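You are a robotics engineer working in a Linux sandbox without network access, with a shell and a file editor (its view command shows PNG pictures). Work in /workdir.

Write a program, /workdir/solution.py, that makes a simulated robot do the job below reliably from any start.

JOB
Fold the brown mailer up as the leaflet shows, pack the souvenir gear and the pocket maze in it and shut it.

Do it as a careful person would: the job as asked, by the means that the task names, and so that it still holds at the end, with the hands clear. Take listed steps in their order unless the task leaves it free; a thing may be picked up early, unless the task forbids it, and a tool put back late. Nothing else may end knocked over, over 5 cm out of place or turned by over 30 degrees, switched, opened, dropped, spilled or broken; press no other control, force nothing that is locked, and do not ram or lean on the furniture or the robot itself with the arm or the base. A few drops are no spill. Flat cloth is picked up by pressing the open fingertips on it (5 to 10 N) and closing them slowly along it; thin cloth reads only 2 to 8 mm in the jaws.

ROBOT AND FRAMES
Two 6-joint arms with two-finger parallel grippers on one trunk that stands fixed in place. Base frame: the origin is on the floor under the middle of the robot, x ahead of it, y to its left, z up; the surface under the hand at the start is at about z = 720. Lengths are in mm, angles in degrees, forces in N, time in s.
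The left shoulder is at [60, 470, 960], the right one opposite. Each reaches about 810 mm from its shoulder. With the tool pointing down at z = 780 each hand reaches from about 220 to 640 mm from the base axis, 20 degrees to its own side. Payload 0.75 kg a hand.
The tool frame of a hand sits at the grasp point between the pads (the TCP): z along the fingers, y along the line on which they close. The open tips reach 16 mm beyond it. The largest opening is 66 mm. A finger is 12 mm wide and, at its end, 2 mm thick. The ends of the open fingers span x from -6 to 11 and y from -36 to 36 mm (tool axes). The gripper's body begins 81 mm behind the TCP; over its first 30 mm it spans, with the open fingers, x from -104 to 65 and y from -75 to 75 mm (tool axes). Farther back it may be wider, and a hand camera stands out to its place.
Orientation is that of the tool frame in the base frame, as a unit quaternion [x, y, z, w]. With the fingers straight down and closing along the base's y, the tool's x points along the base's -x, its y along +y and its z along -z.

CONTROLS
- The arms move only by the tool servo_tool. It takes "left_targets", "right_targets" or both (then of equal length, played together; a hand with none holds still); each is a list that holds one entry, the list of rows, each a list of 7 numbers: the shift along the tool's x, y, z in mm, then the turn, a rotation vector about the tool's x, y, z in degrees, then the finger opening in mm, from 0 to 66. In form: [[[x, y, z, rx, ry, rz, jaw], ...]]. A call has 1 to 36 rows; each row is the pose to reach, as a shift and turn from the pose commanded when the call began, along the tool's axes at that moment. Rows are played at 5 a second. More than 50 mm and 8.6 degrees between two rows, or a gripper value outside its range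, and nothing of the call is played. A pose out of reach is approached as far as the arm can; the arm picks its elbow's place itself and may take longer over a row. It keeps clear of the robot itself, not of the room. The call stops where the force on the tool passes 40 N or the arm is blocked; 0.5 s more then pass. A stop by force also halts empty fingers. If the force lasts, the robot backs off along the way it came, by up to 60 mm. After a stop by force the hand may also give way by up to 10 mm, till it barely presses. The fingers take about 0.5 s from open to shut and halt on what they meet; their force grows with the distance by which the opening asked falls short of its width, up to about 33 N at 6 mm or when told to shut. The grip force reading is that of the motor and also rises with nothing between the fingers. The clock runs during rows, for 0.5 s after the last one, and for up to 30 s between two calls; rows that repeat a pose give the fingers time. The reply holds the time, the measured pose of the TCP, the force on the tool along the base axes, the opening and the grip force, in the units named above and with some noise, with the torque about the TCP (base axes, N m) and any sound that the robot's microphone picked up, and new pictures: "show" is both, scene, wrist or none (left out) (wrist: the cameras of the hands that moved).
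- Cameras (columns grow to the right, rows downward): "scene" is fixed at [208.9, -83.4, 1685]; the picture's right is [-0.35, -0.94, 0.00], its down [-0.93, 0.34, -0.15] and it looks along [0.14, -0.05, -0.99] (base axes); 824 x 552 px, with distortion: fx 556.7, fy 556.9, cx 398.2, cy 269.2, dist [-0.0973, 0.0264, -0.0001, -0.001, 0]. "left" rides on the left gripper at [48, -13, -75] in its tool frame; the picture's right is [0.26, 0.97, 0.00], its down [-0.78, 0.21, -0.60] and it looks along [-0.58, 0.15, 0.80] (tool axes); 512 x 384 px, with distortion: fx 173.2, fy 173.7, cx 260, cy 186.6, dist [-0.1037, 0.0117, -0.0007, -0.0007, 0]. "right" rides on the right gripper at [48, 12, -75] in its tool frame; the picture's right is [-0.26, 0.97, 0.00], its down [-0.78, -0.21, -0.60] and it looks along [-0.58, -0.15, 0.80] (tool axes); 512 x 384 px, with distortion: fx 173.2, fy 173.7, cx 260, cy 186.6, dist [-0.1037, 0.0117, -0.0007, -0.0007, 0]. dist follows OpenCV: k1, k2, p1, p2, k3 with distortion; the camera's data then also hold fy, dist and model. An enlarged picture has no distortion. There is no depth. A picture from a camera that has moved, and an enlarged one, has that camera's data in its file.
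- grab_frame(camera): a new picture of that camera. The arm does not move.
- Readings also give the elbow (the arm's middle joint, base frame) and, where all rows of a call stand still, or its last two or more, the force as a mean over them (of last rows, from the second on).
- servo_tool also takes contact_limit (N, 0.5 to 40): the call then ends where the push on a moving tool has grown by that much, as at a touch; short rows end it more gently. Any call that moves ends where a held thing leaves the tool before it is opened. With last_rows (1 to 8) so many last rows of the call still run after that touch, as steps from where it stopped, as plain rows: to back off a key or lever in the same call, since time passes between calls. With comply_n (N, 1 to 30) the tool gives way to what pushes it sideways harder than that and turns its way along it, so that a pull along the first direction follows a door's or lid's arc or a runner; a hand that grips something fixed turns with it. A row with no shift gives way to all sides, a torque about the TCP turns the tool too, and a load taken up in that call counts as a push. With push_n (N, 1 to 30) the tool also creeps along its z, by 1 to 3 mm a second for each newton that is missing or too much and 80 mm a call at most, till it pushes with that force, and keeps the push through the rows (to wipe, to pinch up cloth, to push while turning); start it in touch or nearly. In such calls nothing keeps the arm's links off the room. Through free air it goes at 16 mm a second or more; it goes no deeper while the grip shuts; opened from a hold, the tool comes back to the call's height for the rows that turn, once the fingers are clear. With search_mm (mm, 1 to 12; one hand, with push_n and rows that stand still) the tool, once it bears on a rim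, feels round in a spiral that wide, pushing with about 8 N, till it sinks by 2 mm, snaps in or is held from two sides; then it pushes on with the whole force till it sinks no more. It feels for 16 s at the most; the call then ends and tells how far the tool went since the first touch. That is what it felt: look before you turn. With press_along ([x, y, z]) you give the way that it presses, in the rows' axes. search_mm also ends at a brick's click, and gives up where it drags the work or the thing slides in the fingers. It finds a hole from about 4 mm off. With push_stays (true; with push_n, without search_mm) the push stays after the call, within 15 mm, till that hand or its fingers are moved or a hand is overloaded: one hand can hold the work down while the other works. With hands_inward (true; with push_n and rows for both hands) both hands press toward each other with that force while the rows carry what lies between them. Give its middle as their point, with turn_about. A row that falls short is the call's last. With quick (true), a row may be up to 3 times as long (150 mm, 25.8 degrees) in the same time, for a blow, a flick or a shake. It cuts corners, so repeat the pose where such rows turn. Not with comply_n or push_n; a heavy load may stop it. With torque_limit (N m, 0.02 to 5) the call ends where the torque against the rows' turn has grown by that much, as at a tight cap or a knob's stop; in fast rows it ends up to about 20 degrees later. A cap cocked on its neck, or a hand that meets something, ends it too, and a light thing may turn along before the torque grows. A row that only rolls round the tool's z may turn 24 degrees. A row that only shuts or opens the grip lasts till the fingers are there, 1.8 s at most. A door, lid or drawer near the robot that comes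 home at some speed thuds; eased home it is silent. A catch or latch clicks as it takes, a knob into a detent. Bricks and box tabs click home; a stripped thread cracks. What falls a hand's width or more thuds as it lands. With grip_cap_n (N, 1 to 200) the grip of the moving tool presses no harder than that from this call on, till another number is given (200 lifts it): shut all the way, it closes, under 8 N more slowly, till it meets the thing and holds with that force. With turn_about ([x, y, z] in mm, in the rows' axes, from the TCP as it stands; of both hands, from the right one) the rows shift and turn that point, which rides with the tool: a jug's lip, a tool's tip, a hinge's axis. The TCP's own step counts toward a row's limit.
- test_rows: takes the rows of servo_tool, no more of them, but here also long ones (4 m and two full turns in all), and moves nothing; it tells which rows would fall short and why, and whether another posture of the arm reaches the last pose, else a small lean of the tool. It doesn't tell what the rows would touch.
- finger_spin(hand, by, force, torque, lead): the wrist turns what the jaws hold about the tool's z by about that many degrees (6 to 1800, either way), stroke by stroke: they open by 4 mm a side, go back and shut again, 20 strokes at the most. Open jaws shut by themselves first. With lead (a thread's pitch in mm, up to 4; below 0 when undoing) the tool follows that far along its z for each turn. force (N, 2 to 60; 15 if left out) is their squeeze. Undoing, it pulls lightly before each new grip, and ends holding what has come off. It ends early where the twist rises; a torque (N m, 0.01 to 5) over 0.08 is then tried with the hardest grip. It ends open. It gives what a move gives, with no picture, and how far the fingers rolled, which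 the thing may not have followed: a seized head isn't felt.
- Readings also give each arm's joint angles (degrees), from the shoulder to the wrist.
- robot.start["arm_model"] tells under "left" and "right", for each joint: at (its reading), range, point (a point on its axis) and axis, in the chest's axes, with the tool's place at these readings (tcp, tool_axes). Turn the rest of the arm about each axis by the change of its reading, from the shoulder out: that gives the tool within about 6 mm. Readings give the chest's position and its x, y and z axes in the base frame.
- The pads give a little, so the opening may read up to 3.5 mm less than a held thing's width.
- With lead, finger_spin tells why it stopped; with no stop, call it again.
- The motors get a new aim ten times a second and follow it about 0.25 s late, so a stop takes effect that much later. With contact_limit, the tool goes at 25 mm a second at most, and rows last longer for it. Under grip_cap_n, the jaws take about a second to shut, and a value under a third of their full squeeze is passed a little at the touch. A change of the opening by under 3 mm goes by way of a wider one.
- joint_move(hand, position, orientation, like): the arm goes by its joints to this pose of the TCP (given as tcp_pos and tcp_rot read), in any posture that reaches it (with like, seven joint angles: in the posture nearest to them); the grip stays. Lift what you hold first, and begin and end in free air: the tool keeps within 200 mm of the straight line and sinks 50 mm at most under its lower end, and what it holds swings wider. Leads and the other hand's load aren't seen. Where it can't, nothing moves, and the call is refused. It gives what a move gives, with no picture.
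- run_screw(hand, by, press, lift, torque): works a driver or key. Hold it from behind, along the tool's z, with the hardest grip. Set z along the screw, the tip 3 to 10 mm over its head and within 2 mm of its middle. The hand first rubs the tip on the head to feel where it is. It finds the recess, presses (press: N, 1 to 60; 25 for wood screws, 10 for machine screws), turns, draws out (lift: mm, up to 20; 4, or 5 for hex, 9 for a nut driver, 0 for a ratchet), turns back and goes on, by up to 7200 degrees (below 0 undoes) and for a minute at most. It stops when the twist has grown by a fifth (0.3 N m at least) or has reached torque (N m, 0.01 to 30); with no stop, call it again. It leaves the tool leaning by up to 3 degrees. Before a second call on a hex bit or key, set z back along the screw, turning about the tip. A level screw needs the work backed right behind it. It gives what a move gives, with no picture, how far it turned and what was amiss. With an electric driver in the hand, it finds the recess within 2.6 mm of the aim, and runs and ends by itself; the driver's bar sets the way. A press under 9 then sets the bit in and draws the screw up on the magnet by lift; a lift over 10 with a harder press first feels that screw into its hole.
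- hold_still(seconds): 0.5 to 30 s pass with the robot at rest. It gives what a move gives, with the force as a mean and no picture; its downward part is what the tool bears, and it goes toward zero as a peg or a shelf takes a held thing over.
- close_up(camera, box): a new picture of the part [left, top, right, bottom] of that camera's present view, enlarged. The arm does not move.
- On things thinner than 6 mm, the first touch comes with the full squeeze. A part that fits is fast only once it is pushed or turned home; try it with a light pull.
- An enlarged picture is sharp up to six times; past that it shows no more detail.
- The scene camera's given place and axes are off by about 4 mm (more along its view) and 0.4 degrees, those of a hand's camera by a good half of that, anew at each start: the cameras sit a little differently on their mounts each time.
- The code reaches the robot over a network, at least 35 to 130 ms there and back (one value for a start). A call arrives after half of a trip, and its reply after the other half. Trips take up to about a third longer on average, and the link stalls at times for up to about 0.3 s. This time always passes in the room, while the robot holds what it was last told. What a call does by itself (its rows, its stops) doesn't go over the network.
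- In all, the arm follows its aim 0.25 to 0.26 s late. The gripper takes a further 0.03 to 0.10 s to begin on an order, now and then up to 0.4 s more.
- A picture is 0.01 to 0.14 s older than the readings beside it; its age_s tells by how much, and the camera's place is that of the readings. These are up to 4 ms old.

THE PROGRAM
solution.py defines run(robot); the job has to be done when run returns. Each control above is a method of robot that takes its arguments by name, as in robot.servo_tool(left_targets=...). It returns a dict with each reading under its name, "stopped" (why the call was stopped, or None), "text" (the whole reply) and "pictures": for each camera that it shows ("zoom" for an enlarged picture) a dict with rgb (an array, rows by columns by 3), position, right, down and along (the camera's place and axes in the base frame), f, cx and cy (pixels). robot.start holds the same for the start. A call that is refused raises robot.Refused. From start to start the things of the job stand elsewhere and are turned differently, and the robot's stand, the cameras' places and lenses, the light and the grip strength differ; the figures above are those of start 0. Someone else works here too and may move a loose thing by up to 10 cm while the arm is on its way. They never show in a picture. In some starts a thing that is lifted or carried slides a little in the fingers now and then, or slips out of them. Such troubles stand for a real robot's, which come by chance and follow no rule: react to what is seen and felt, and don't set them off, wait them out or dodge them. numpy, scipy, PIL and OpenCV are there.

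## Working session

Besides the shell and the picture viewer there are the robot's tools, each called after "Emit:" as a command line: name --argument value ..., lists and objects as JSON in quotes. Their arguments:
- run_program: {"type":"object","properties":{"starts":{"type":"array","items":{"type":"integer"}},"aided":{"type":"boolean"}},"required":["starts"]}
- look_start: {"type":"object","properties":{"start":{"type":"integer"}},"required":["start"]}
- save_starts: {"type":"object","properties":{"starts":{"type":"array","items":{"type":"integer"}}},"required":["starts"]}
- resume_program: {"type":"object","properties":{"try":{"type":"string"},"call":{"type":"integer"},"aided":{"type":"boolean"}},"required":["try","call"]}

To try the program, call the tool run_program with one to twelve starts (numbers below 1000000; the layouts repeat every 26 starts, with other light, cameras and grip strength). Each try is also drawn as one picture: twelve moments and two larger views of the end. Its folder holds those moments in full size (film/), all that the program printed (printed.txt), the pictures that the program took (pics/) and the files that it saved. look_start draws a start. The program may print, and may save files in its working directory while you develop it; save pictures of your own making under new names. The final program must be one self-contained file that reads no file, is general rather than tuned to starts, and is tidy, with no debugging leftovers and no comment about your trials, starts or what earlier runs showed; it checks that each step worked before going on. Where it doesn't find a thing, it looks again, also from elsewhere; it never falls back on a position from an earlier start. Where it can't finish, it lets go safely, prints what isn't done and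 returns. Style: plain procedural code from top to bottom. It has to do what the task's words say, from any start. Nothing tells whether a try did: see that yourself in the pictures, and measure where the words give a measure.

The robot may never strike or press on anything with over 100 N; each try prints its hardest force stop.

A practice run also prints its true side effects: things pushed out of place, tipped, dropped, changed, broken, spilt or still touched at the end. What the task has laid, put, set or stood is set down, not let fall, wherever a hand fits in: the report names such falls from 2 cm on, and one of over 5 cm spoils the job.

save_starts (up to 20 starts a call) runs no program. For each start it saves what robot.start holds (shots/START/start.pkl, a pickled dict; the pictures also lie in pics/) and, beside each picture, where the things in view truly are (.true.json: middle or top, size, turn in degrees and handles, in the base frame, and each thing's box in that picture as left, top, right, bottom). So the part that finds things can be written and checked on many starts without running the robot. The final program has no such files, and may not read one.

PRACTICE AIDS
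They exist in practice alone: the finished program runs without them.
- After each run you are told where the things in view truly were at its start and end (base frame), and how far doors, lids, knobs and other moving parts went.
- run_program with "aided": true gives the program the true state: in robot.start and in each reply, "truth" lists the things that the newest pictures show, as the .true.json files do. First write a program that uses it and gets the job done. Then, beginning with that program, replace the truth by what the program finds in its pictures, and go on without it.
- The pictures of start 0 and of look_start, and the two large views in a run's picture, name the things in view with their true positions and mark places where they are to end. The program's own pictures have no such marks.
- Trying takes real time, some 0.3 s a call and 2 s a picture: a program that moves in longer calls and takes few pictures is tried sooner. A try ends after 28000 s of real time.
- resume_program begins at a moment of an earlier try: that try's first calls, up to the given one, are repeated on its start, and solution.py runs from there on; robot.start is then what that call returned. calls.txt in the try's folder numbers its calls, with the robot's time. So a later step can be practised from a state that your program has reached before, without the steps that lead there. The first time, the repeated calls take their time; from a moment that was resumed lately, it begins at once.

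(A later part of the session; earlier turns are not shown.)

```bash
cd /workdir; cat dev/see.py dev/cal.py dev/dbg.py
```

```text
# ---------------------------------------------------------------- seeing the mailer

def edge_samples(outline):
    """Points along a panel's outline, each with the way the edge runs and the way out of the panel."""
    corners = np.array(outline, float)
    hand = np.sign(cv2.contourArea(corners.astype(np.float32), oriented=True))
    rows = []
    for a, b in zip(corners, np.roll(corners, -1, 0)):
        n = int(np.linalg.norm(b - a) / 4)
        way = unit(b - a)
        rows += [[[*(a + (b - a) * (i + 0.5) / n), 0], [*way, 0], [hand * way[1], -hand * way[0], 0]] for i in range(n)]
    return np.array(rows)


EDGES = {name: edge_samples(panel[3]) for name, panel in PANELS.items()}


def camera_pose(picture):
    return pose(picture["position"], np.stack([picture["right"], picture["down"], picture["along"]], 1))


def project(view, C, P):
    d = (P - C[:3, 3]) @ C[:3, :3]
    x, y = d[..., 0] / np.maximum(d[..., 2], 1e-3), d[..., 1] / np.maximum(d[..., 2], 1e-3)
    k1, k2, p1, p2, k3 = view["dist"]
    r = np.minimum(x * x + y * y, 7)
    g = 1 + k1 * r + k2 * r * r + k3 * r ** 3
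    x, y = x * g + 2 * p1 * x * y + p2 * (r + 2 * x * x), y * g + p1 * (r + 2 * y * y) + 2 * p2 * x * y
    return np.clip(np.stack([view["cx"] + view["f"] * x, view["cy"] + view["fy"] * y], -1), -9999, 9999)


def sample(image, at_pixels):
    pixels = at_pixels.astype(np.float32)
    return cv2.remap(image, pixels[..., 0], pixels[..., 1], cv2.INTER_LINEAR, borderValue=(np.nan,) * 4)


def table_grid(step):
    x, y = np.meshgrid(np.arange(150.0, 720, step), np.arange(-420.0, 400, step), indexing="ij")
    return np.stack([x, y, np.full_like(x, TABLE)], -1)


def viewed(picture, C):
    """A picture with its camera's place and with how much each pixel looks like card, gear or maze."""
    view = {"f": picture["f"], "fy": picture.get("fy", picture["f"]), "cx": picture["cx"], "cy": picture["cy"],
            "dist": picture.get("dist", [0] * 5), "C": C}
    view["rgb"] = picture["rgb"]  #D
    rgb = picture["rgb"].astype(np.float32)
    light = cv2.blur(rgb.mean(2), (5, 5))
    bright, glare, balance = np.percentile(light, 85), np.zeros_like(light), np.ones(3)
    table = sample(cv2.blur(rgb, (3, 3)), project(view, C, table_grid(10)[9:42, 26:])).reshape(-1, 3)
    table = table[(table.mean(1) + 5 > 0.4 * bright) & (table.max(1) < 250) & (table[:, 1] < 1.08 * table.mean(1))] + 5
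    if len(table) > 20:
        warmth = table[:, 0] / table[:, 2]
        table = table[warmth < np.percentile(warmth, 8) + 0.08]
        balance = np.clip(np.median(table / table.mean(1)[:, None], 0), 0.88, 1.12)
    view["level"] = np.percentile(table, 75) if len(table) else -1  #D
    if len(table) <= 20 or np.percentile(table, 75) > 200:
        # Overexposed: the card's colour is lost where it is clipped, but it is still lighter than the table.
        glare = np.clip((rgb[..., 0] - 240) / 13, 0, 1)
    white = cv2.erode(((rgb.min(2) > 249) & (glare > 0)).astype(np.uint8), np.ones((9, 9)))
    red, green, blue = np.moveaxis(rgb / balance.astype(np.float32), 2, 0)
    view["souvenir gear"] = ((green - red) / (green + 25) > 0.11) & (green > blue) & (light > 20)
    view["pocket maze"] = (red - green - np.abs(green - blue)) / (red + 25) > 0.14
    tan = red - blue + glare * np.maximum(30 - red + blue, 0)
    dark = (light < 0.27 * bright) & (cv2.blur(tan, (5, 5)) < 0.2 * (light + 20))
    hidden = cv2.dilate(cv2.erode(dark.astype(np.uint8), np.ones((3, 3))), np.ones((11, 11)))
    hidden |= cv2.dilate((view["souvenir gear"] | view["pocket maze"]).astype(np.uint8), np.ones((5, 5)))
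    view["tan"] = np.where(hidden | white, np.nan, cv2.GaussianBlur(tan, (0, 0), 0.7))
    view["card"] = np.where(hidden, np.nan, cv2.GaussianBlur(np.clip(tan / (light + 20) * 5.5, 0, 1), (0, 0), 1.5))
    return view


def beside(eye, points, name, F, face=CARD / 2):
    """How far from a panel the rays from the eye through these points pass, in its plane."""
    start, ways = apply(inv(F), eye), (points - eye) @ F[:3, :3]
    far = (face - start[2]) / np.where(ways[:, 2] == 0, 1e-9, ways[:, 2])
    cells = np.clip(np.round(start[:2] + far[:, None] * ways[:, :2] + 300), 0, 599).astype(int)
    return np.where(far > 0, BESIDE[name][cells[:, 1], cells[:, 0]], 99)


def covered(eye, points, frames, margin=0):
    """Whether the rays from the eye through these points meet one of the panels."""
    return np.any([beside(eye, points, name, F) <= margin for name, F in frames.items()], 0)


def silhouette(view, C, frames):
    """The samples of the mailer's outline in a view: their panels' points, and in the room a step of one pixel outward."""
    eye, own, places, steps = C[:3, 3], {}, [], []
    faces = {name: CARD * (apply(inv(F), eye)[2] > CARD / 2) for name, F in frames.items()}
    for name, F in frames.items():
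        own[name] = EDGES[name][:, 0] + [0, 0, faces[name]]
        P = apply(F, own[name])
        across = np.cross(EDGES[name][:, 1] @ F[:3, :3].T, P - eye)
        across /= np.linalg.norm(across, axis=1)[:, None]
        outward = (across * (EDGES[name][:, 2] @ F[:3, :3].T)).sum(1)
        places.append(P)
        steps.append(across * (np.sign(outward) * (np.abs(outward) > 0.15) * np.abs((P - eye) @ C[:3, 2]) / view["f"])[:, None])
    places, steps = np.vstack(places), np.vstack(steps)
    owners = np.repeat(list(own), [len(p) for p in own.values()])
    pixels = project(view, C, places)
    keep = steps.any(1) & (pixels > 4).all(1) & (pixels < np.array(view["tan"].shape[::-1]) - 5).all(1)
    for n in (3, 7):
        keep[keep] = ~covered(eye, (places + n * steps)[keep], frames)
    for name, F in frames.items():
        keep[keep] = (owners[keep] == name) | (beside(eye, (places + 0.5 * steps)[keep], name, F, faces[name]) > 0)
    return {name: points[keep[owners == name]] for name, points in own.items()}, places[keep], steps[keep]


def fit(views, box, folds, doubt, slack=(0.6, 0.25), radii=(10, 7, 5, 3, 2, 2)):
    """Lays the model's outline on the card's edges in the views.

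    doubt tells how far the place, the turn and each named crease may be off, slack the same for the cameras.
    Returns the box's pose, the folds, the cameras, the share of the outline that was found, and the information matrix.
    """
    names = [name for name in doubt if name in PANELS]
    sigma = np.r_[doubt["place"], doubt["place"], doubt["turn"], [doubt[name] for name in names], np.tile(np.repeat(slack, 3), len(views))]

    def state(x):
        cameras = [view["C"] @ nudge(c) for view, c in zip(views, x[3 + len(names):].reshape(-1, 6))]
        return box @ pose([x[0], x[1], 0], rz(x[2])), {**folds, **{n: folds.get(n, 0) + d for n, d in zip(names, x[3:])}}, cameras

    def pixels(x, owns):
        B, angles, cameras = state(x)
        frames = frames_of(B, angles)
        return np.vstack([project(view, C, np.vstack([apply(frames[name], P) for name, P in own.items()]))
                          for view, C, own in zip(views, cameras, owns)])

    x = np.zeros(len(sigma))
    for radius in radii:
        B, angles, cameras = state(x)
        owns, normals, profiles = [], [], []
        along = np.arange(-radius, radius + 0.01, 0.25)
        for view, C in zip(views, cameras):
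            own, places, steps = silhouette(view, C, frames_of(B, angles))
            owns.append(own)
            if len(places):
                uv = project(view, C, places)
                way = project(view, C, places + steps) - uv
                normals.append(way / np.linalg.norm(way, axis=1)[:, None])
                line = uv[:, None] + normals[-1][:, None] * along[:, None]
                profiles.append(sample(view["tan"], line - 0.6 * normals[-1][:, None]) - sample(view["tan"], line + 0.6 * normals[-1][:, None]))
        if not profiles:
            return box, folds, cameras, 0.0, None
        normal, profile = np.vstack(normals), np.vstack(profiles)
        clear = np.isfinite(profile[:, np.abs(along) <= 2]).all(1)
        profile = np.nan_to_num(profile)
        best = (profile * (1 - 0.4 * (along / radius) ** 2)).argmax(1)
        found = clear & (profile.max(1) > 4) & (best > 0) & (best < len(along) - 1)
        here = pixels(x, owns)
        J = np.stack([((pixels(x + 0.01 * e, owns) - here) * normal).sum(1) / 0.01 for e in np.eye(len(x))], 1)
        step = np.zeros(len(x))
        for spread in (radius, radius / 2, radius / 3, radius / 4, radius / 4):
            weight = found / (1 + ((along[best] - J @ step) / spread) ** 2) / 0.7 ** 2
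            H = (J.T * weight) @ J + np.diag(sigma ** -2.0)
            step = np.linalg.solve(H, (J.T * weight) @ along[best] - x / sigma ** 2)
        x += step
    good = found & (np.abs(along[best] - J @ step) < 1.0)
    return *state(x), good.sum() / max(clear.sum(), 40), H


def search(views, box, folds, reach, twist):
    """The mailer's pose, within this reach and twist, at which it covers the most card and leaves the least beside it."""
    frames = frames_of(np.eye(4), folds)
    inside = np.vstack([apply(F, (EDGES[name][::7, 0] * 0.7 + EDGES[name][:, 0].mean(0) * 0.3)) for name, F in frames.items()])
    for stride in (12, 3):
        shifts = np.arange(-reach, reach + 1, stride)
        shifts = np.stack(np.meshgrid(shifts, shifts, [0]), -1).reshape(-1, 1, 3)
        turns = np.arange(-twist, twist + 0.1, stride / 2.5)
        score = np.zeros((len(turns), len(shifts)))
        for view in views:
            _, rim, steps = silhouette(view, view["C"], frames_of(box, folds))
            outside = apply(inv(box), rim + 12 * steps / np.linalg.norm(steps, axis=1)[:, None])[::3]
            for points, sign in ((inside, 1), (outside, -1)):
                for i, a in enumerate(turns if len(points) else []):
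                    card = sample(view["card"], project(view, view["C"], apply(box @ pose([0, 0, 0], rz(a)), points) + shifts))
                    score[i] += sign * np.nan_to_num(card - 0.4).mean(1)
        i, j = np.unravel_index(score.argmax(), score.shape)
        box, reach, twist = pose(shifts[j, 0]) @ box @ pose([0, 0, 0], rz(turns[i])), 12, 4.8
    return box


def note_unfolded(view, name, angles):
    """Notes a panel as lying at the first of these angles at which the view shows card standing out from the rest."""
    rim = EDGES[name][:, 0]
    inside = np.vstack([rim * f + rim.mean(0) * (1 - f) for f in (0.3, 0.55, 0.8)])
    for angle in angles:
        points = apply(S["box"] @ placed(name, {**S["folds"], name: angle}), inside)
        card = sample(view["card"], project(view, view["C"], points[None]))[0]
        card = card[np.isfinite(card) & ~covered(view["C"][:3, 3], points, frames_of(S["box"], S["folds"]), 7)]
        print("  probe", name, angle, len(card), "%.2f" % card.mean() if len(card) else "")  #D
        if len(card) > 24 and card.mean() > 0.7:
            S["folds"][name] = angle
            return


def spot(view, name, near=None):
    """The middle of the gear or the maze where the view shows it whole, else None."""
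    pixels = project(view, view["C"], table_grid(1)[:, :720] + [0, 0, 9])
    mask = (sample(view[name].astype(np.float32), pixels) > 0.5).astype(np.uint8)
    best = None
    for outline in cv2.findContours(cv2.morphologyEx(mask, cv2.MORPH_CLOSE, np.ones((5, 5))), cv2.RETR_EXTERNAL, cv2.CHAIN_APPROX_SIMPLE)[0]:
        (column, row), sides, _ = cv2.minAreaRect(outline)
        hull = cv2.moments(cv2.convexHull(outline))
        if min(sides) > 49 and max(sides) < 115 and hull["m00"] > 1950:
            middle = np.array([hull["m01"] / hull["m00"] + 150, hull["m10"] / hull["m00"] - 420])
            if best is None or (near is not None and np.linalg.norm(middle - near) < np.linalg.norm(best - near)):
                best = middle
    return best


# ---------------------------------------------------------------- calibrating the arms on the flat blank

DOWN = axes([0, 0, -1], [0, 1, 0])
SIGHTS = ((40, 130, 840, 10, 0, 0), (70, 60, 810, 35, 0, -70), (110, 40, 830, 5, -20, -80),
          (60, 20, 800, 45, -10, 10), (30, 90, 810, 40, 10, 80), (90, 110, 830, 10, -15, 70))


def rough_view(camera):
    picture = call("grab_frame", camera=camera)["pictures"][camera]
    return viewed(picture, camera_pose(picture))


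def straightened(view, box):
    """The view with its camera turned by some degrees so that the blank's outline lies on the card's edge."""
    _, rim, steps = silhouette(view, view["C"], frames_of(box, {}))
    if not len(rim):
        return view
    tries = [view["C"] @ nudge([0, 0, 0, a, b, c]) for a in range(-7, 8) for b in range(-7, 8) for c in range(-4, 5, 2)]
    both = np.stack([rim - 3 * steps, rim + 3 * steps])
    return {**view, "C": max(tries, key=lambda C: np.nansum(-np.diff(sample(view["card"], project(view, C, both)), axis=0)))}


def sight(view):
    """The camera's place over the blank and how sure that is; None if the blank is not made out."""
    for reach in (0, 60):
        box = search([view], S["box"], {}, reach, 12) if reach else S["box"]
        _, _, (C,), share, H = fit([straightened(view, box)], box, {}, {"place": 1e-3, "turn": 1e-3}, (15, 5), (10, 8, 6, 4, 3, 2, 2))
        print(round(share, 2), end=" ")  #D
        if share > 0.72:
            S["box"] = pose([*(view["C"][:2, 3] - C[:2, 3]), 0]) @ box
            spread = np.linalg.inv(H[3:, 3:]) + np.diag([0.15] * 3 + [0.04] * 3) ** 2
            return inv(box) @ C, np.linalg.cholesky(np.linalg.inv(spread)).T
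    return None


def sight_blank(h):
    """For several postures: the joints, the camera's mount, the camera's place over the blank, and how sure that is."""
    side, sights = SIDE[h], []
    for x, y, z, tilt, pitch, spin in SIGHTS:
        T = pose([S["box"][0, 3] + x, S["box"][1, 3] - side * y, z], rx(side * tilt) @ ry(pitch) @ DOWN @ rz(side * spin))
        for _ in range(40):
            if solve(h, T) is None or solve(h, T)[2] < 45:
                T[1, 3] -= side * 10
        swing(h, T, jaw=66, rest=1)
        learn(h, 0.4)
        view = rough_view(h)
        seen = sight(view)
        if seen:
            sights.append((joints(h), inv(reading(h)) @ view["C"], *seen))
    swing(h, pose([300, -330 * side, 900], DOWN))
    return sights


def calibrate():
    """Finds the joints' offsets, the cameras' mounts and the blank's pose that agree with all sights."""
    sights = {h: sight_blank(h) for h in HANDS}
    if min(len(sights[h]) for h in HANDS) < 4:
        return False
    sigma = np.r_[[0.7, 0.3, 0.3, 3, 1.5, 2.5, 2, 2, 2, 0.25, 0.25, 0.25] * 2, 20, 20, 5]

    def parts(x):
        offsets = {h: x[12 * i:12 * i + 6] for i, h in enumerate(HANDS)}
        mounts = {h: sights[h][0][1] @ nudge(x[12 * i + 6:12 * i + 12]) for i, h in enumerate(HANDS)}
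        return offsets, mounts, S["box"] @ pose([x[24], x[25], 0], rz(x[26]))

    def misses(x):
        offsets, mounts, box = parts(x)
        rows = [x / sigma]
        for h in HANDS:
            for q, _, C, weight in sights[h]:
                D = inv(box @ C) @ forward(h, q + offsets[h]) @ mounts[h]
                rows.append(weight @ np.r_[D[:3, 3], rotvec(D[:3, :3])])
        return np.concatenate(rows)

    best = least_squares(misses, np.zeros(27), method="lm")
    print("calib", np.sqrt(np.mean(best.fun[27:] ** 2)), best.x, parts(best.x)[2][:2, 3])  #D
    if np.sqrt(np.mean(best.fun[27:] ** 2)) > 3.5:
        return False
    S["offset"], S["mount"], S["box"] = parts(best.x)
    S["aim"] = {h: tool(h) for h in HANDS}
    return True


def get_bearings():
    """Finds the blank roughly in the hands' first pictures, else from other places, and calibrates the arms on it."""
    views = [viewed(picture, camera_pose(picture)) for h, picture in S["robot"].start["pictures"].items() if h in HANDS]
    for places in ((), ((320, 60, 1000),), ((280, 160, 980), (380, 20, 960))):
        for h in HANDS:
            jump(h, pose([300, -380 * SIDE[h], 950], DOWN))
        for h in HANDS:
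            for x, y, z in places:
                swing(h, pose([x, -y * SIDE[h], z], DOWN), rest=1)
                views.append(rough_view(h))
                swing(h, pose([300, -380 * SIDE[h], 950], DOWN))
        S["box"], views = search(views, pose([340, 60, TABLE], rz(-90)), {}, 204, 72), []
        if calibrate():
            return
    raise Failed("the flat mailer was not found")


def snapshot(h):
    picture = call("grab_frame", camera=h)["pictures"][h]
    log(h)  #D
    return viewed(picture, tool(h) @ S["mount"][h])


def observe(h, doubts=(), options=({},)):
    """Updates the mailer's pose and the doubted creases from the hand's camera, trying each option for the creases.

    Returns the view, or None if the mailer is not made out in it.
    """
    views, doubt = [snapshot(h)], {"place": 8, "turn": 3, **dict(doubts)}
    guesses = [{**S["folds"], **option} for option in options]
    fits = [fit(views, S["box"], folds, doubt) for folds in guesses]
    if max(f[3] for f in fits) < 0.7:
        fits += [fit(views, search(views, S["box"], folds, 120, 34), folds, doubt) for folds in guesses]
    box, folds, _, share, _ = max(fits, key=lambda f: f[3])
    dbg_fit(h, box, folds, [f[3] for f in fits], doubt)  #D
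    if share < 0.55:
        return None
    S["box"], S["folds"] = box, folds
    return views[0]


import pickle, os
np.set_printoptions(precision=1, suppress=True, linewidth=200)
_call = call
_print = print
_out = open('dbg.txt', 'w')
def print(*a, **k):
    _print(*a, **k, file=_out, flush=True)
    if a and isinstance(a[0], str) and a[0].startswith(('Done', 'Stopped', 'The ')): _print(*a, **k)
def call(name, **args):
    r = _call(name, **args); S['n'] = S.get('n', 0) + 1
    if 'truth' in r:
        S.setdefault('true', {}).update({t['name'].replace('brown mailer ', ''): t for t in r['truth']})
        S.setdefault('all', {}).update({t['name'].replace('brown mailer ', ''): dict(t, n=S['n']) for t in r['truth']})
    if r.get('text') and any(k in r['text'] for k in ('click', 'thud', 'short', 'reach', 'heard', 'sound')): print('TEXT', S['n'], [l for l in r['text'].split('\n') if any(k in l for k in ('click', 'thud', 'short', 'reach', 'heard', 'sound'))])
    return r
LOG = []
def log(h):
    import sys, copy
    f = sys._getframe(2); names = []
    while f and len(names) < 4: names.append(f.f_code.co_name + ':%d' % f.f_lineno); f = f.f_back
    LOG.append(dict(n=S['n'], h=h, C=tool(h) @ S['mount'][h], box=S['box'].copy(), folds=dict(S['folds']), where=names, truth=copy.deepcopy(S.get('all', {})), T={k: tool(k) for k in HANDS}))
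def mark(tag):
    pickle.dump(LOG, open('log.pkl', 'wb'))
    tr()
    print('MARK', tag, 'call', S['n'], 't', S['now']['time'])
    pickle.dump({k: v for k, v in S.items() if k not in ('robot', 'reply')}, open(f"state_{S['n']}.pkl", 'wb'))
def restore(robot, run, n):
    import glob
    S.update(pickle.load(open(glob.glob(f'/workdir/runs/{run}*/state_{n}.pkl')[0], 'rb'))); S['robot'] = robot
    S['load'] = {h: (l[0] * np.ones(3), l[1]) for h, l in S['load'].items()}
def err(h, tag='', off=(2.5, 0, 16)):
    M = inv(S['box']); A = M @ tool(h); B = M @ S['aim'][h]; off = np.array(off) * [1, SIDE[h], 1]
    print(tag, h[0], 'tip', apply(A, off), 'err', apply(A, off) - apply(B, off), 'rot', rotvec(A[:3, :3] @ B[:3, :3].T), 'F', M[:3, :3] @ S['now'][h + '_contact_force'], 'w', S['now'][h + '_grip_width'], S['now'][h + '_grip_force'])
def truth(tag='', cams=('scene',)):
    S['true'] = {}
    for cam in cams: call('grab_frame', camera=cam)
    tr(tag)
def tr(tag=''):
    d = S.get('true', {}); m = d.get('brown mailer', {})
    print(tag, 'TRUTH', m.get('centre'), m.get('yaw'), m.get('tilt'), ' '.join(''.join(w[0] for w in k.split()) + '=%.1f' % v['now'] for k, v in sorted(d.items()) if 'now' in v and abs(v['now']) > 2 and not any(m in k for m in S.get('mute', '#').split(','))))
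    S['seen'] = {k: d[k].get('centre') for k in ('souvenir gear', 'pocket maze') if k in d}
    S['true'] = {}
def st(h, tag):
    tr('%s j%.1f g%.1f F%s' % (tag, S['now'][h + '_grip_width'], S['now'][h + '_grip_force'], S['box'][:3, :3].T @ S['now'][h + '_contact_force']))
def dbg_fit(h, box, folds, share, doubt):
    D = inv(S['box']) @ box
    print('  fit', h, ' '.join('%.2f' % x for x in share), box[:2, 3], '%.1f' % np.degrees(np.arctan2(box[1, 0], box[0, 0])), 'moved', D[:2, 3], ' '.join(''.join(w[0] for w in k.split()) + '=%.1f' % folds[k] for k in doubt if k in PANELS))
```

```bash
cd /workdir; cat dev/act.py dev/fold.py dev/main.py
```

```text
# ---------------------------------------------------------------- basic acts

def lifted(T, up=0.0, back=0.0):
    return pose([0, 0, up]) @ T @ pose([0, 0, -back])


def sided(h, point):
    return np.array(point) * [1, SIDE[h], 1]


def width(h):
    return S["now"][h + "_grip_width"]


def grip(h, jaw, newtons=200):
    """Moves the fingers alone."""
    S["jaw"][h] = jaw
    call("servo_tool", **{h + "_targets": [[[0] * 6 + [jaw]] * 5]}, grip_cap_n=newtons)


def rest(h):
    """Takes a hand to its own side, high above the table."""
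    T = pose([320, -300 * SIDE[h], 920], rx(15 * SIDE[h]) @ DOWN)
    if gap(S["aim"][h], T)[0] > 1:
        swing(h, T)
        jump(h, T)


def clear_hands():
    """Sets down what is held, lets go and takes both hands away, the one that holds the mailer last."""
    for h in sorted(HANDS, key=lambda h: -S["load"][h][0][2]):
        try:
            if S["jaw"][h] == 0 and holds(h):
                move(h, lifted(S["aim"][h], TABLE + 24 - S["aim"][h][2, 3]), step=5, contact_limit=12)
            bear(h, 0)
            grip(h, min(66, width(h) + 24))
            up = lifted(S["aim"][h], 50, 30)
            if up[2, 3] < 940 and reachable(h, up):
                move(h, up, step=15)
            rest(h)
        except (Failed, S["robot"].Refused) as trouble:
            print(f"The {h} hand is not back at rest: {trouble}")
    S["holder"] = None


def attempt(act):
    try:
        act()
    except (Failed, S["robot"].Refused) as trouble:
        print(f"The step broke off: {trouble}")
        clear_hands()


def step(act, done, what, tries=4):
    """Does a step of the job till a look shows it done."""
    for _ in range(tries):
        attempt(act)
        if done():
            return
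        release()
    raise Failed(what)


POSTS = (((150, -20, 150), lean(20, 0, -90)), ((190, -70, 190), lean(25, 0, -75)), ((200, 0, 110), lean(30, 0, -90)))


def survey(h, doubts=(), options=({},), posts=POSTS):
    """Looks at the whole mailer from the hand's side, and from elsewhere if it is not made out. Returns the view."""
    for place, R in posts:
        T = at(h, place, R)
        if reachable(h, T, 5):
            swing(h, T, jaw=66, rest=1)
            view = observe(h, doubts, options)
            if view:
                tr("survey")  #D
                return view
    raise Failed("the mailer was not made out")


def hover(h, over, jaw, doubts=()):
    """Takes the hand to a pose over the mailer and looks from there, till the mailer is where it was expected."""
    for _ in range(4):
        T = over()
        swing(h, T, jaw=jaw, rest=1)
        learn(h)
        if not observe(h, doubts):
            move(h, lifted(T, 60))
            survey(h, doubts)
        elif gap(T, over())[0] < 15:
            return
    raise Failed("the mailer was not made out")


def lean_on(h, down, inward=0.0):
    """Makes the fingertips press down, and toward the mailer's middle, in the moves that follow."""
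    S["load"][h] = (S["box"][:3, :3] @ [-SIDE[h] * inward, 0, -down], TIP)


def press(h, T, newtons, jaw=0, inward=0.0):
    """Sets the fingertips on the card and leans on it."""
    swing(h, lifted(T, 25, 50), jaw=jaw)
    move(h, lifted(T, 9))
    learn(h)
    move(h, T, step=3)
    lean_on(h, newtons, inward)
    move(h, T)
    err(h, "press")  #D
    if gap(tool(h), T)[0] > 10:
        raise Failed(f"the {h} hand found no hold")


def unpress(h):
    bear(h, 0)
    move(h, [lifted(S["aim"][h], 10), lifted(S["aim"][h], 25, 50)], step=15)


def release():
    """Takes off the hand that holds the mailer still."""
    if S["holder"]:
        (h, what), S["holder"] = S["holder"], None
        if what == "front":
            bear(h, 0)
            grip(h, 30)
        unpress(h)


def glide(goal):
    """The mailer's poses on its way to this one."""
    distance, angle = gap(S["box"], goal)
    n = int(np.ceil(max(distance / 8, angle / 3, 2)))
    return [blend(S["box"], goal, i / n) for i in range(n + 1)]


def drag_path(h, goal, places, least_lean):
    """The way of a fingertip that rides with the mailer to this pose, set on the best of these places; None if out of reach."""
    choices = []
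    for rank, (u, v) in enumerate(places):
        tips = [apply(box, [u * SIDE[h], v, CARD]) for box in glide(goal)]
        for out in range(least_lean, 50, 5):
            R = rx(out * SIDE[h]) @ DOWN
            path = [pose(tip - R @ TIP, R) for tip in tips]
            ease = min(14, *(leeway(h, lifted(T, up)) for T in path for up in (0, 60)))
            under = [tips[0][:2] - [0, SIDE[h] * out * k] for k in (0, 0.5, 1, 1.5, 2, 2.5)]
            space = min(55, *(np.linalg.norm(item - p) for item in S["items"].values() for p in under))
            if ease > 8:
                choices.append((3 * space + 5 * ease - out - rank, path))
    return max(choices, key=lambda choice: choice[0])[1] if choices else None


def drag(goal, places, least_lean):
    """Slides the mailer to this pose under a fingertip of each hand; if only one reaches it, that one brings it nearer."""
    paths = {h: drag_path(h, goal, places, least_lean) for h in HANDS}
    if None in paths.values():
        goal = pose([min(S["box"][0, 3], 345), goal[1, 3], TABLE], S["box"][:3, :3])
        paths = {h: drag_path(h, goal, places, least_lean) for h in HANDS if paths[h]}
    if not paths or None in paths.values():
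        raise Failed("the mailer is out of reach")
    ways = {h: path[-1][:3, 3] - path[0][:3, 3] for h, path in paths.items()}
    longest = max(np.linalg.norm(way) for way in ways.values())
    newtons = {h: 7 + (7 * np.linalg.norm(way) - 4 * way[0]) / longest for h, way in ways.items()}
    for h, path in paths.items():
        press(h, path[0], newtons[h])
    for h, way in ways.items():
        S["load"][h] = (newtons[h] * (0.35 * unit(way) - [0, 0, 1]), TIP)
    play({h: path[1:] for h, path in paths.items()})
    truth("drag"); [err(h) for h in paths]  #D
    for h in paths:
        bear(h, 0)
    for h in paths:
        unpress(h)
    S["box"] = goal


def pry(h, pivot, way, span, roll):
    """Lifts a flat flap: one fingertip holds the card down beside the crease, the other grips the flap's edge, and the hand rolls."""
    upright = lean(0, 0, 90 * way[1])
    side = np.sign(upright[:2, 1] @ way)
    wide = min(66.0, span + 5)
    level = -np.degrees(CARD / wide) - 0.2
    tip = sided(h, (2.5, -side * wide / 2, 16))

    def rolled(angle, jaw, height=CARD):
        return at(h, [*pivot, height], turn([way[1] * angle, -way[0] * angle, 0]) @ upright, (2.5, -side * jaw / 2, 16))

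    swing(h, rolled(level, wide, 100), jaw=wide)
    hover(h, lambda: rolled(level, wide, 45), wide)
    move(h, rolled(level, wide, 9), step=12)
    settle(h)
    move(h, rolled(level, wide), step=3)
    bear(h, 22, tip)
    move(h, rolled(level, span), jaw=span - 15, grip_cap_n=7, rest=3)
    st(h, "shut")  #D
    bear(h, 24, tip, -3 * S["box"][:3, :2] @ [way[0] * SIDE[h], way[1]])
    move(h, rolled(level + 0.7, span), grip_cap_n=13, rest=1)
    play({h: [rolled(a, span - 2) for a in np.r_[np.arange(level + 1.3, 1, 0.6), np.arange(1.5, roll + 0.1, 1.5)]]})
    st(h, "rolled")  #D
    play({h: [rolled(a, span - 2) for a in np.linspace(roll - 3, 0.45 * roll, 6)]})
    S["load"][h] = (np.array([0, 0, -8.0]), tip)
    move(h, rolled(0.45 * roll, wide), jaw=wide, grip_cap_n=200, rest=1)
    bear(h, 0)
    move(h, [lifted(S["aim"][h], 0, 15), lifted(S["aim"][h], 70, 15)], step=12)


# ---------------------------------------------------------------- the gear and the maze

ITEMS = ("souvenir gear", "pocket maze")
PARKING = np.array([[522.0, -68], [490, -130]])
RELAYS = np.array([[400.0, -110], [470, -10], [380, 0], [310, -120]])


def find_item(name):
    """Looks with the scene camera, then with the right hand's from several places."""
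    for h in HANDS:
        rest(h)
    for place in (None, (270, -130, 880), (420, -130, 870), (300, -260, 880), (360, -30, 900)):
        if place is not None:
            swing("right", pose(place, DOWN), jaw=66, rest=1)
        middle = spot(rough_view("scene") if place is None else snapshot("right"), name, S["items"].get(name))
        if middle is not None:
            S["items"][name] = middle
            print("found", name, middle, place)  #D
            return
    raise Failed(f"the {name} was not found")


def gripping(place, R):
    """The pose that grips a thing lying at this place with the hand in this attitude."""
    return pose([*place, TABLE + 8 + 4 * np.hypot(R[0, 2], R[1, 2])] - R @ TIP, R)


def attitude(h, place, pitch, other):
    """How easily the hand grips at this place when it leans by this much, the best way for it to face, and the forearm's roll."""
    options = []
    for off in (0, 15, -15, 30, -30, 50, -50, -70):
        R = rz(np.degrees(np.arctan2(place[1] + 470 * SIDE[h], place[0] - 60)) + SIDE[h] * off) @ ry(-pitch) @ DOWN
        T = gripping(place, R)
        beside_other = np.linalg.norm(apply(T, [[2, 36, 12], [2, -36, 12]])[:, :2] - other, axis=1).min() - 32
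        ease = min(16, leeway(h, T), leeway(h, lifted(T, 25)), beside_other)
        if ease > 0:
            ease = min(ease, off_platform(h, T) - 4, room(h, lifted(T, 18)) - 4, room(h, lifted(T, 15, 70)) - 4)
        options.append((ease - abs(off) / 30 - abs(pitch) / 20 - (h == "left"), R, solve(h, T)[3]) if ease > 0 else (-99, R, 0))
        if ease == 16:
            break
    return max(options, key=lambda option: option[0])


def next_leg(name, goal):
    """The hand, its two attitudes and the place for the next stretch of a thing's way: the goal, or a relay if that is easier."""
    other = S["items"][ITEMS[name == ITEMS[0]]]

    def attitudes(place):
        return {(h, pitch): attitude(h, place, pitch, other) for h in HANDS for pitch in range(-32, 53, 4)}

    def easiest(first, last):
        ease = {key: min(first[key][0], last[key][0]) - max(0, abs(first[key][2] - last[key][2]) - 70) / 5 for key in first}
        key = max(ease, key=ease.get)
        return ease[key], key[0], first[key][1], last[key][1]

    here, there = attitudes(S["items"][name]), attitudes(goal)
    legs = [(*easiest(here, there), goal)]
    for relay in RELAYS if legs[0][0] < 5 else ():
        if min(np.linalg.norm(relay - place) for place in S["items"].values()) > 70:
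            between = attitudes(relay)
            ease, *leg = easiest(here, between)
            legs.append((min(ease, easiest(between, there)[0]) - 2, *leg, relay))
    ease, *leg = max(legs, key=lambda leg: leg[0])
    print("leg", name, [round(leg[0], 1) for leg in legs])  #D
    if ease < -50:
        raise Failed(f"the {name} lies out of reach")
    return leg


def holds(h):
    return 45 < width(h) < 61


def pick(h, name, R):
    """Takes the gear or the maze just off the table. False if it lay elsewhere or was not gripped."""
    place = S["items"][name]
    rest(OTHER[h])
    swing(h, lifted(gripping(place, R), 15, 70), jaw=66, rest=1)
    learn(h)
    middle = spot(snapshot(h), name, place)
    print("pick", name, h, R[:, 2] * 10, place, middle, S.get("true", {}).get(name, {}).get("centre"))  #D
    if middle is None:
        find_item(name)
        return False
    S["items"][name] = middle
    T = gripping(middle, R)
    if np.linalg.norm(middle - place) > 12 or not reachable(h, lifted(T, 22)) or not reachable(h, T):
        return False
    move(h, lifted(T, 12, 10), step=15)
    settle(h)
    move(h, T, step=6, contact_limit=24)
    if gap(tool(h), T)[0] < 7:
        grip(h, 0)
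    st(h, "gripped")  #D
    if holds(h):
        move(h, lifted(T, 18), step=8)
    if not holds(h):
        let_go(h)
    return holds(h)


def let_go(h):
    grip(h, 66)
    move(h, [lifted(S["aim"][h], 12, 10), lifted(S["aim"][h], 15, 70)], rest=1)


def carry(name, goal):
    """Carries the gear or the maze to this place, as low over the table as the mailer allows, and sets it down."""
    for _ in range(8):
        if np.linalg.norm(S["items"][name] - goal) < 9:
            return
        h, first, last, place = next_leg(name, goal)
        if not pick(h, name, first):
            continue
        A, B = gripping(S["items"][name], first), gripping(place, last)
        ways = [[lifted(A, up), *spaced(lifted(A, up), [lifted(B, up)], 20), lifted(B, 18)] for up in (18, 45, 90, 170)]
        move(h, max(ways, key=lambda way: min(12, *(room(h, T) if reachable(h, T) else -1 for T in way))), step=20)
        if holds(h):
            move(h, lifted(B, -1), step=6)
            S["items"][name] = place
        let_go(h)
        middle = spot(snapshot(h), name, place)
        print("carried", name, middle)  #D
        if middle is None:
            find_item(name)
        else:
            S["items"][name] = middle
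    raise Failed(f"the {name} could not be moved")


def room_beside(place, boxes):
    """How far a place lies from the flat blank at any of these poses."""
    return min(-cv2.pointPolygonTest(np.float32(panel[3]), apply(inv(box), [*place, TABLE])[:2].tolist(), True)
               for box in boxes for panel in PANELS.values())


def parked(name):
    return min(np.linalg.norm(S["items"][name] - place) for place in PARKING) < 9


def park(boxes):
    """Sets the gear and the maze down behind the right side, at places that the blank at these poses leaves free."""
    for _ in ITEMS:
        moves = [(np.linalg.norm(S["items"][name] - place), name, place) for name, other in (ITEMS, ITEMS[::-1]) for place in PARKING
                 if not parked(name) and np.linalg.norm(S["items"][other] - place) > 60 and room_beside(place, boxes) > 32]
        if moves:
            _, name, place = min(moves, key=lambda m: m[0])
            carry(name, place)


# ---------------------------------------------------------------- folding

FLAT_PLACE = pose([299, 110, TABLE], rz(-90))
WORK_PLACE = pose([372, 30, TABLE], rz(-90))


def fold(name):
    return S["folds"].get(name, 0.0)


def on(name, angle, point):
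    """Where a point of a panel on the mailer's right half lies with its crease at this angle."""
    return apply(placed(name, {name: angle}), point)


def lies_at(h, goal):
    """Looks whether the mailer lies at this pose."""
    rest(OTHER[h])
    survey(h, {"back": 4} if fold("back") > 20 else {})
    distance, angle = gap(S["box"], goal)
    return distance < 10 and angle < 3.5


def stands(h, name, angle, least, others=()):
    """Looks whether a crease has come to about this angle, and lies beyond the least."""
    survey(h, {name: 11, **dict(others)}, [{name: angle}, {}])
    return fold(name) > least


def lay_out():
    park(glide(FLAT_PLACE))
    rest("right")
    survey("left")
    rest("left")
    riding = {name: apply(inv(S["box"]), [*place, TABLE]) for name, place in S["items"].items()
              if room_beside(place, [S["box"]]) < 0}
    drag(FLAT_PLACE, ((125, 30), (125, -25), (55, 160), (60, -20)), 0)
    S["items"].update({name: apply(S["box"], place)[:2] for name, place in riding.items()})


def pry_wing():
    rest("right")
    pry("left", (69, 173), (1, 0), 58, 34)


def lift_back():
    """Forks under the raised wing and swings the back wall up, with the lid on it."""
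    def fork(angle, u, r, tilt, under):
        return at("left", on("back", angle, [u, 52.4 + r, -under]), rx(angle / 2) @ lean(tilt), (2.5, -33, 16))

    swing("left", lifted(fork(0, 150, 118, 57, -5), 90), jaw=66)
    hover("left", lambda: fork(0, 150, 118, 57, -30), 66)
    T = at("right", [68, -31, CARD], lean(46, 2))
    press("right", pose([max(0, 13 - off_platform("right", T, 0)), 0, 0]) @ T, 24)
    move("left", fork(0, 145, 118, 57, -15))
    settle("left")
    move("left", [fork(0, 136, 118, 57, -3.5), fork(0, 100, 118, 57, -3.5), fork(6, 92, 115, 60, -2), fork(12, 82, 112, 62, 1),
                  fork(20, 72, 110, 66, 1)], step=6)
    move("left", [fork(a, 72, 110, np.interp(a, [20, 45], [66, 83]), 0) for a in np.r_[24:109:4, 104:55:-6]])
    move("left", lifted(S["aim"]["left"], 0, 100))
    unpress("right")
    rest("right")


def centre():
    drag(WORK_PLACE, ((130, -10),), 30)


def pry_side(h):
    rest(OTHER[h])
    pry(h, (149, 0), (1, 0), 61.6, 35)


def pry_front():
    rest("right")
    pry("left", (50, -49.5), (0, -1), 62, 34)


def hold(h):
    press(h, at(h, [138, -5, CARD], lean(42)), 22)


def raise_front():
    """Leads the front wall's edge round with a pad, far enough for it to spring back to upright."""
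    def pad(angle, inset=0.0):
        deep = np.interp(angle, [80, 100], [0, 9])
        R = rx(np.interp(angle, [70, 130], [8, 0])) @ lean(0, 0, -90)
        return at("left", on("front", angle, [50, -111.8 + deep + inset, 0]), R, (2.5, 33, 7 + deep))

    def beside():
        return pose(S["box"][:3, 1] * -7) @ pad(fold("front"))

    press("right", at("right", [66, 25, CARD], lean(42)), 24)
    swing("left", lifted(beside(), 60), jaw=66)
    hover("left", lambda: lifted(beside(), 25), 66, {"front": 3})
    first = fold("front")
    move("left", beside(), step=15)
    settle("left")
    move("left", pad(first, 5 * (first < 50)), step=3)
    st("left", "touch"); err("left")  #D
    play({"left": [pad(a, np.interp(a, [20, 50, 80], [6, 6, 0]) * (first < 50)) for a in np.arange(first + 2, 84, 3)]
          + [pad(a) for a in range(86, 151, 4)]})
    st("left", "top")  #D
    call("hold_still", seconds=6)
    play({"left": [pad(a) for a in range(146, 75, -5)]})
    move("left", lifted(S["aim"]["left"], 50))
    unpress("right")
    rest("right")


def push_back(h, last, seconds):
    """Leads the lid, and with it the back wall, forward to this angle with the fingertips; past upright they work on the wall itself."""
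    def rod(angle, u=66, off=3):
        yaw, tilt, spin = (np.interp(angle, [40, 70, 100, 148], v) for v in ([6, 16, 20, 0], [66, 60, 55, 45], [-30, 10, 45, 45]))
        return at(h, on("back", angle, [u, np.interp(angle, [95, 135], [155, 103]), -off]), rz(yaw) @ lean(tilt, 0, spin))

    first = fold("back")
    swing(h, lifted(rod(first, 165, 16), 60), jaw=0)
    move(h, [rod(first, 160, 16), rod(first, 66, 16)], step=14)
    play({h: [rod(a) for a in np.r_[first:last:3, last]]})
    if last > 135:
        err(h)  #D
        bear(h, 11)
    truth("top", ("scene", h)); err(h)  #D
    call("hold_still", seconds=seconds)
    S["load"][h] = (np.zeros(3), TIP)
    play({h: [rod(a) for a in np.arange(last - 4, 70, -4)]})
    move(h, rod(75, 165, 20))


def raise_back():
    """Takes the back wall far enough over for it to spring back to upright."""
    hold("right")
    push_back("left", 153, 8)
    unpress("right")
    rest("right")
    S["folds"]["front"] -= 6


def fold_ear(h, end):
    """Leads an ear round with the fingertips, low down so that its wall stays up."""
    name, sign = f"{h} {end} ear", 1 if end == "back" else -1

    def tip(angle, off=0.0):
        F = placed(f"right {end} ear", {end: fold(end), f"right {end} ear": angle})
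        place = apply(F, [125, sign * 66, -off - 2 - 4 * abs(F[1, 2])])
        if end == "front":
            return at(h, place, rz(np.interp(angle, [90, 140], [0, 8])) @ lean(45, 0, np.interp(angle, [90, 120], [0, 30])))
        return at(h, place, rz(np.interp(angle, [0, 60], [-5, -16])) @ lean(45, 0, np.interp(angle, [60, 110], [-35, 0])))

    first = fold(name)
    swing(h, lifted(tip(first, 14), 0, 90), jaw=0)
    move(h, tip(first, 14), step=15)
    learn(h)
    play({h: [tip(a) for a in np.arange(first - 8, 143, 4.5)]})
    st(h, "top")  #D
    call("hold_still", seconds=5)
    play({h: [tip(a) for a in range(136, 74, -7)]})
    move(h, lifted(S["aim"][h], 10, 70))
    S["folds"][name] = 82


def fold_ears(h):
    survey(h, {"front": 3, "back": 3})
    hold(OTHER[h])
    for end in ("front", "back"):
        if fold(f"{h} {end} ear") < 70:
            fold_ear(h, end)
    unpress(OTHER[h])


def ears_in(h):
    view, names = survey(h, {"front": 4, "back": 4}), (f"{h} front ear", f"{h} back ear")
    for name in names:
        note_unfolded(view, name, (0, 30))
    return min(fold(name) for name in names) > 70


# ---------------------------------------------------------------- the job

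def fold_walls():
    step(lay_out, lambda: lies_at("left", FLAT_PLACE), "the blank could not be laid out", 7)
    step(lambda: park([S["box"]]), lambda: all(parked(name) for name in ITEMS), "the gear and the maze could not be set aside")
    mark("laid out")  #D
    step(pry_wing, lambda: stands("left", "left wing", 14, 8), "the wing could not be lifted")
    step(lift_back, lambda: stands("left", "back", 50, 30, {"left wing": 3}), "the back wall could not be lifted")
    step(centre, lambda: lies_at("left", WORK_PLACE), "the mailer could not be moved")
    mark("centred")  #D
    for h in HANDS[::-1]:
        step(lambda: pry_side(h), lambda: stands(h, f"{h} inner", 13, 7), f"the {h} side could not be lifted")
    step(pry_front, lambda: stands("left", "front", 13, 8), "the front wall could not be lifted")
    mark("pried")  #D
    step(raise_front, lambda: stands("left", "front", 83, 72, {"back": 3}), "the front wall does not stand")
    step(raise_back, lambda: stands("left", "back", 86, 70, {"front": 8}), "the back wall does not stand")
    mark("walls")  #D
    for h in HANDS:
        step(lambda: fold_ears(h), lambda: ears_in(h), f"the {h} ears are not folded")
    mark("ears")  #D
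    for h in HANDS:
        step(lambda: raise_side(h), lambda: stands(h, f"{h} outer", 42, 25, {"back": 4}), f"the {h} outer wall could not be raised")
    mark("raised")  #D
    for h in HANDS[::-1]:
        step(lambda: close_side(h), lambda: side_closed(h) and S["clicks"] >= 2, f"the {h} wall's tabs are not in their slots")
        mark("closed")  #D


def pack_things():
    step(slide_box, lambda: lies_at("right", PACK_PLACE), "the box could not be moved")
    for name in sorted(ITEMS, key=lambda name: np.linalg.norm(S["items"][name] - PARKING[1])):
        step(lambda: pack(name), lambda: lies_inside(name), f"the {name} is not in the box", 6)
    mark("packed")  #D


def shut():
    step(fold_tuck, lambda: fold("tuck") > 50 or stands("right", "tuck", 69, 50, {"back": 3}), "the tuck flap is not folded")
    for again in range(3):
        if again:
            step(open_lid, lid_open, "the lid could not be opened for a new attempt")
        for h in HANDS[::-1]:
            if fold(f"{h} wing") < 70:
                step(lambda: fold_wing(h), lambda: wing_square(h), f"the {h} wing is not folded")
        mark("wings")  #D
        step(crease_lid, lambda: stands("left", "lid", 27, 8, {"back": 5}), "the lid could not be bent")
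        mark("creased")  #D
        if fold("left wing") > 70:
            attempt(lambda: tuck_in(44 + 2 * again))
            if lid_angle() > 66:
                step(press_lid, lambda: lid_angle() >= 81, "the lid does not stay down")
                return
    raise Failed("the lid does not stay shut")


def run(robot):
    begin(robot)
    steps = [("fold the mailer", fold_walls), ("pack the gear and the maze", pack_things), ("shut the mailer", shut)]
    try:
        get_bearings()
        for name in ITEMS:
            find_item(name)
        while steps:
            steps[0][1]()
            steps.pop(0)
        print("Done.")
    except (Failed, robot.Refused) as failure:
        print(f"Stopped: {failure}. Not done:", "; ".join(what for what, _ in steps))
    clear_hands()
    truth("end", ("scene",)); mark("end")  #D
```

```bash
cd /workdir; grep -n "def reroll_side" -A32 dev_bak5/box.py; grep -n "def close_side" -A30 dev_bak5/box.py; cat dev/ov.py dev/pr.sh dev/sm.sh dev/ed.py dev/lint.py
```

```text
75:def reroll_side(h):
76-    """Pushes a wall that has sprung half open upright with the outer finger, and leads its end down with the inner one."""
77-    def pushing(angle):
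78-        return at(h, on("right outer", angle, [136, -10, -1]), lean(21, 8, 190), (2.5, 33, 16))
79-
80-    def leading(slope):
81-        u, w, tilt = 83 - 42 * cos(slope), 62 - 42 * sin(slope), np.interp(slope, [25, 65], [21, 8])
82-        jaw = (90.5 - u) / cos(tilt)
83-        return at(h, [u, -16, w], lean(tilt, 8, np.interp(slope, [25, 65], [190, 180])), (2.5, -jaw / 2, 16)), jaw
84-
85-    first = fold(f"{h} outer") - 13
86-    swing(h, lifted(pushing(first), 0, 80), jaw=66)
87-    move(h, pushing(first), step=10)
88-    play({h: [pushing(a) for a in np.r_[first:90:4, 90]]})
89-    truth("upright", (h,)); err(h)  #D
90-    poses, jaws = zip(*(leading(slope) for slope in range(-10, 66, 5)))
91-    play({h: poses}, {h: jaws})
92-    truth("led", (h,)); err(h)  #D
93-
94-
95-def clamping(h, tilt):
96-    return at(h, [86, -16, 11], lean(tilt, 8, 180))
97-
98-
99-def seat_tabs(h):
100-    """Squeezes the rolled wall low down so that the tabs slide to their slots, and rocks it ever harder till they click in."""
101-    move(h, clamping(h, 0), step=8)
102-    grip(h, 0, 7)
103-    for newtons, tilt in ((16, 7), (24, 9), (33, 11)):
104-        if h == "right" and not S.get("tested"): S["tested"] = True; break  #T
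105-        grip(h, 0, newtons)
106-        truth("squeezed", (h,)); err(h)  #D
107-        lean_on(h, 0.37 * newtons)
129:def close_side(h):
130-    pinch(OTHER[h])
131-    if side_closed(h):
132-        swing(h, lifted(clamping(h, 18), 85), jaw=44)
133-        move(h, lifted(clamping(h, 10), 10), step=15)
134-    else:
135-        if fold(f"{OTHER[h]} top") < 70:
136-            push_back(h, 92, 3)
137-        S["clicks"] = 0
138-        (reroll_side if fold(f"{h} top") > 25 else roll_side)(h)
139-    seat_tabs(h)
140-    if side_closed(h):
141-        press(h, at(h, [84, -25, 63], lean(15, 8, 225)), 22)
142-        truth("pressed", (h,))  #D
143-        unpress(h)
144-
145-
146-# ---------------------------------------------------------------- packing
147-
148-PACK_PLACE = pose([338, 40, TABLE], rz(-90))
149-BEDS = ((-34, 10, 12, 8), (33, -4, -7, -3))
150-
151-
152-def slide_box():
153-    """Moves the box by its front wall to where it is packed and shut."""
154-    pinch("right")
155-    rest("left")
156-    bear("right", 4)
157-    play({"right": [box @ inv(S["box"]) @ S["aim"]["right"] for box in glide(PACK_PLACE)[1:]]})
158-    S["box"] = PACK_PLACE
159-    release()
"""offline helpers: import the solution of the present build, load logged snapshots"""
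import sys, pickle, glob, json, os, types
import numpy as np, cv2
src=''.join(open('/workdir/dev/'+f).read() for f in 'core.py model.py see.py cal.py act.py fold.py box.py main.py'.split())
src='\n'.join(l for l in src.split('\n') if not l.rstrip().endswith(('#D','#T')) or l.lstrip().startswith('view['))
exec(src)
from u import loadpic, tile
np.set_printoptions(precision=2, suppress=True, linewidth=200)
def entries(run):
    d=glob.glob('/workdir/runs/'+run)[0]
    L=pickle.load(open(d+'/log.pkl','rb'))
    grabs=[int(l.split()[0]) for l in open(d+'/calls.txt') if 'grab_frame' in l or 'close_up' in l]
    files=sorted((f for f in glob.glob(f'{d}/pics/*.png') if not os.path.basename(f).startswith('000')), key=lambda f:int(os.path.basename(f).split('_')[0]))
    for e in L:
        e['file']=files[grabs.index(e['n'])]; assert e['h'] in os.path.basename(e['file']), e['file']
        e['by']=[w.split(':')[0] for w in e['where']]; e['run']=os.path.basename(d)
    return L
def view_of(e): return viewed(loadpic(e['file']), e['C'])
def draw(view, box, folds, C=None, scale=2, colour=(255,255,0), im=None):
    C=view['C'] if C is None else C
    if im is None: im=cv2.resize(view['rgb'][:,:,::-1],None,fx=scale,fy=scale,interpolation=cv2.INTER_CUBIC)
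    _,P,_=silhouette(view,C,frames_of(box,folds))
    for p in project(view,C,P): cv2.circle(im,(int((p[0]+.5)*scale),int((p[1]+.5)*scale)),1,colour,-1)
    return im
def save(ims,n): cv2.imwrite('/workdir/pics/a.png',tile(ims,n))
cat /workdir/runs/$1/dbg.txt | sed -E 's/ (lbe|lfe|liw|llw)=[-0-9.]+//g; s/TRUTH //; s/\.0,/,/g' | cut -c1-${2:-190}
for d in /workdir/runs/$1_start*; do echo "${d##*/}: $(awk '/^MARK/{printf "%s %d, ", substr($2,1,4), $NF-t; t=$NF}' $d/dbg.txt) $(grep -h '^Done\|^Stopped' $d/dbg.txt | cut -c1-60)"; grep -h "^stopped\|out of reach\|thud" $d/dbg.txt | sed 's/out of reach, approached as far as the arm can//' | cut -c1-130 | sed 's/^/      /'; done
def sub(f,a,b,n=1):
    s=open(f).read(); assert s.count(a)>=1,(f,a); assert n==0 or s.count(a)==n,(f,a,s.count(a)); open(f,'w').write(s.replace(a,b))
def between(f,a,b,new):
    s=open(f).read(); i=s.index(a); j=s.index(b,i) if b else len(s); open(f,'w').write(s[:i]+new+s[j:])
import ast,sys,builtins,symtable
src=open(sys.argv[1] if len(sys.argv)>1 else '/workdir/solution.py').read()
top=symtable.symtable(src,'s','exec'); defined={s.get_name() for s in top.get_symbols() if s.is_assigned() or s.is_imported() or s.is_namespace()}
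used=set(s.get_name() for s in top.get_symbols() if s.is_referenced())
def walk(t):
    for c in t.get_children():
        for s in c.get_symbols():
            if s.is_global() and s.is_referenced():
                used.add(s.get_name())
                if s.get_name() not in defined and not hasattr(builtins,s.get_name()): print('undefined',s.get_name(),'in',c.get_name())
            if s.is_local() and not s.is_referenced() and s.get_name() not in ('_','.0') and not any(s.get_name() in k.get_identifiers() for k in c.get_children()): print('unused local',s.get_name(),'in',c.get_name())
        walk(c)
walk(top); print('unused',sorted(defined-used))
print('long lines',[i+1 for i,l in enumerate(src.split('\n')) if len(l)>140], 'lines',src.count('\n'))
```

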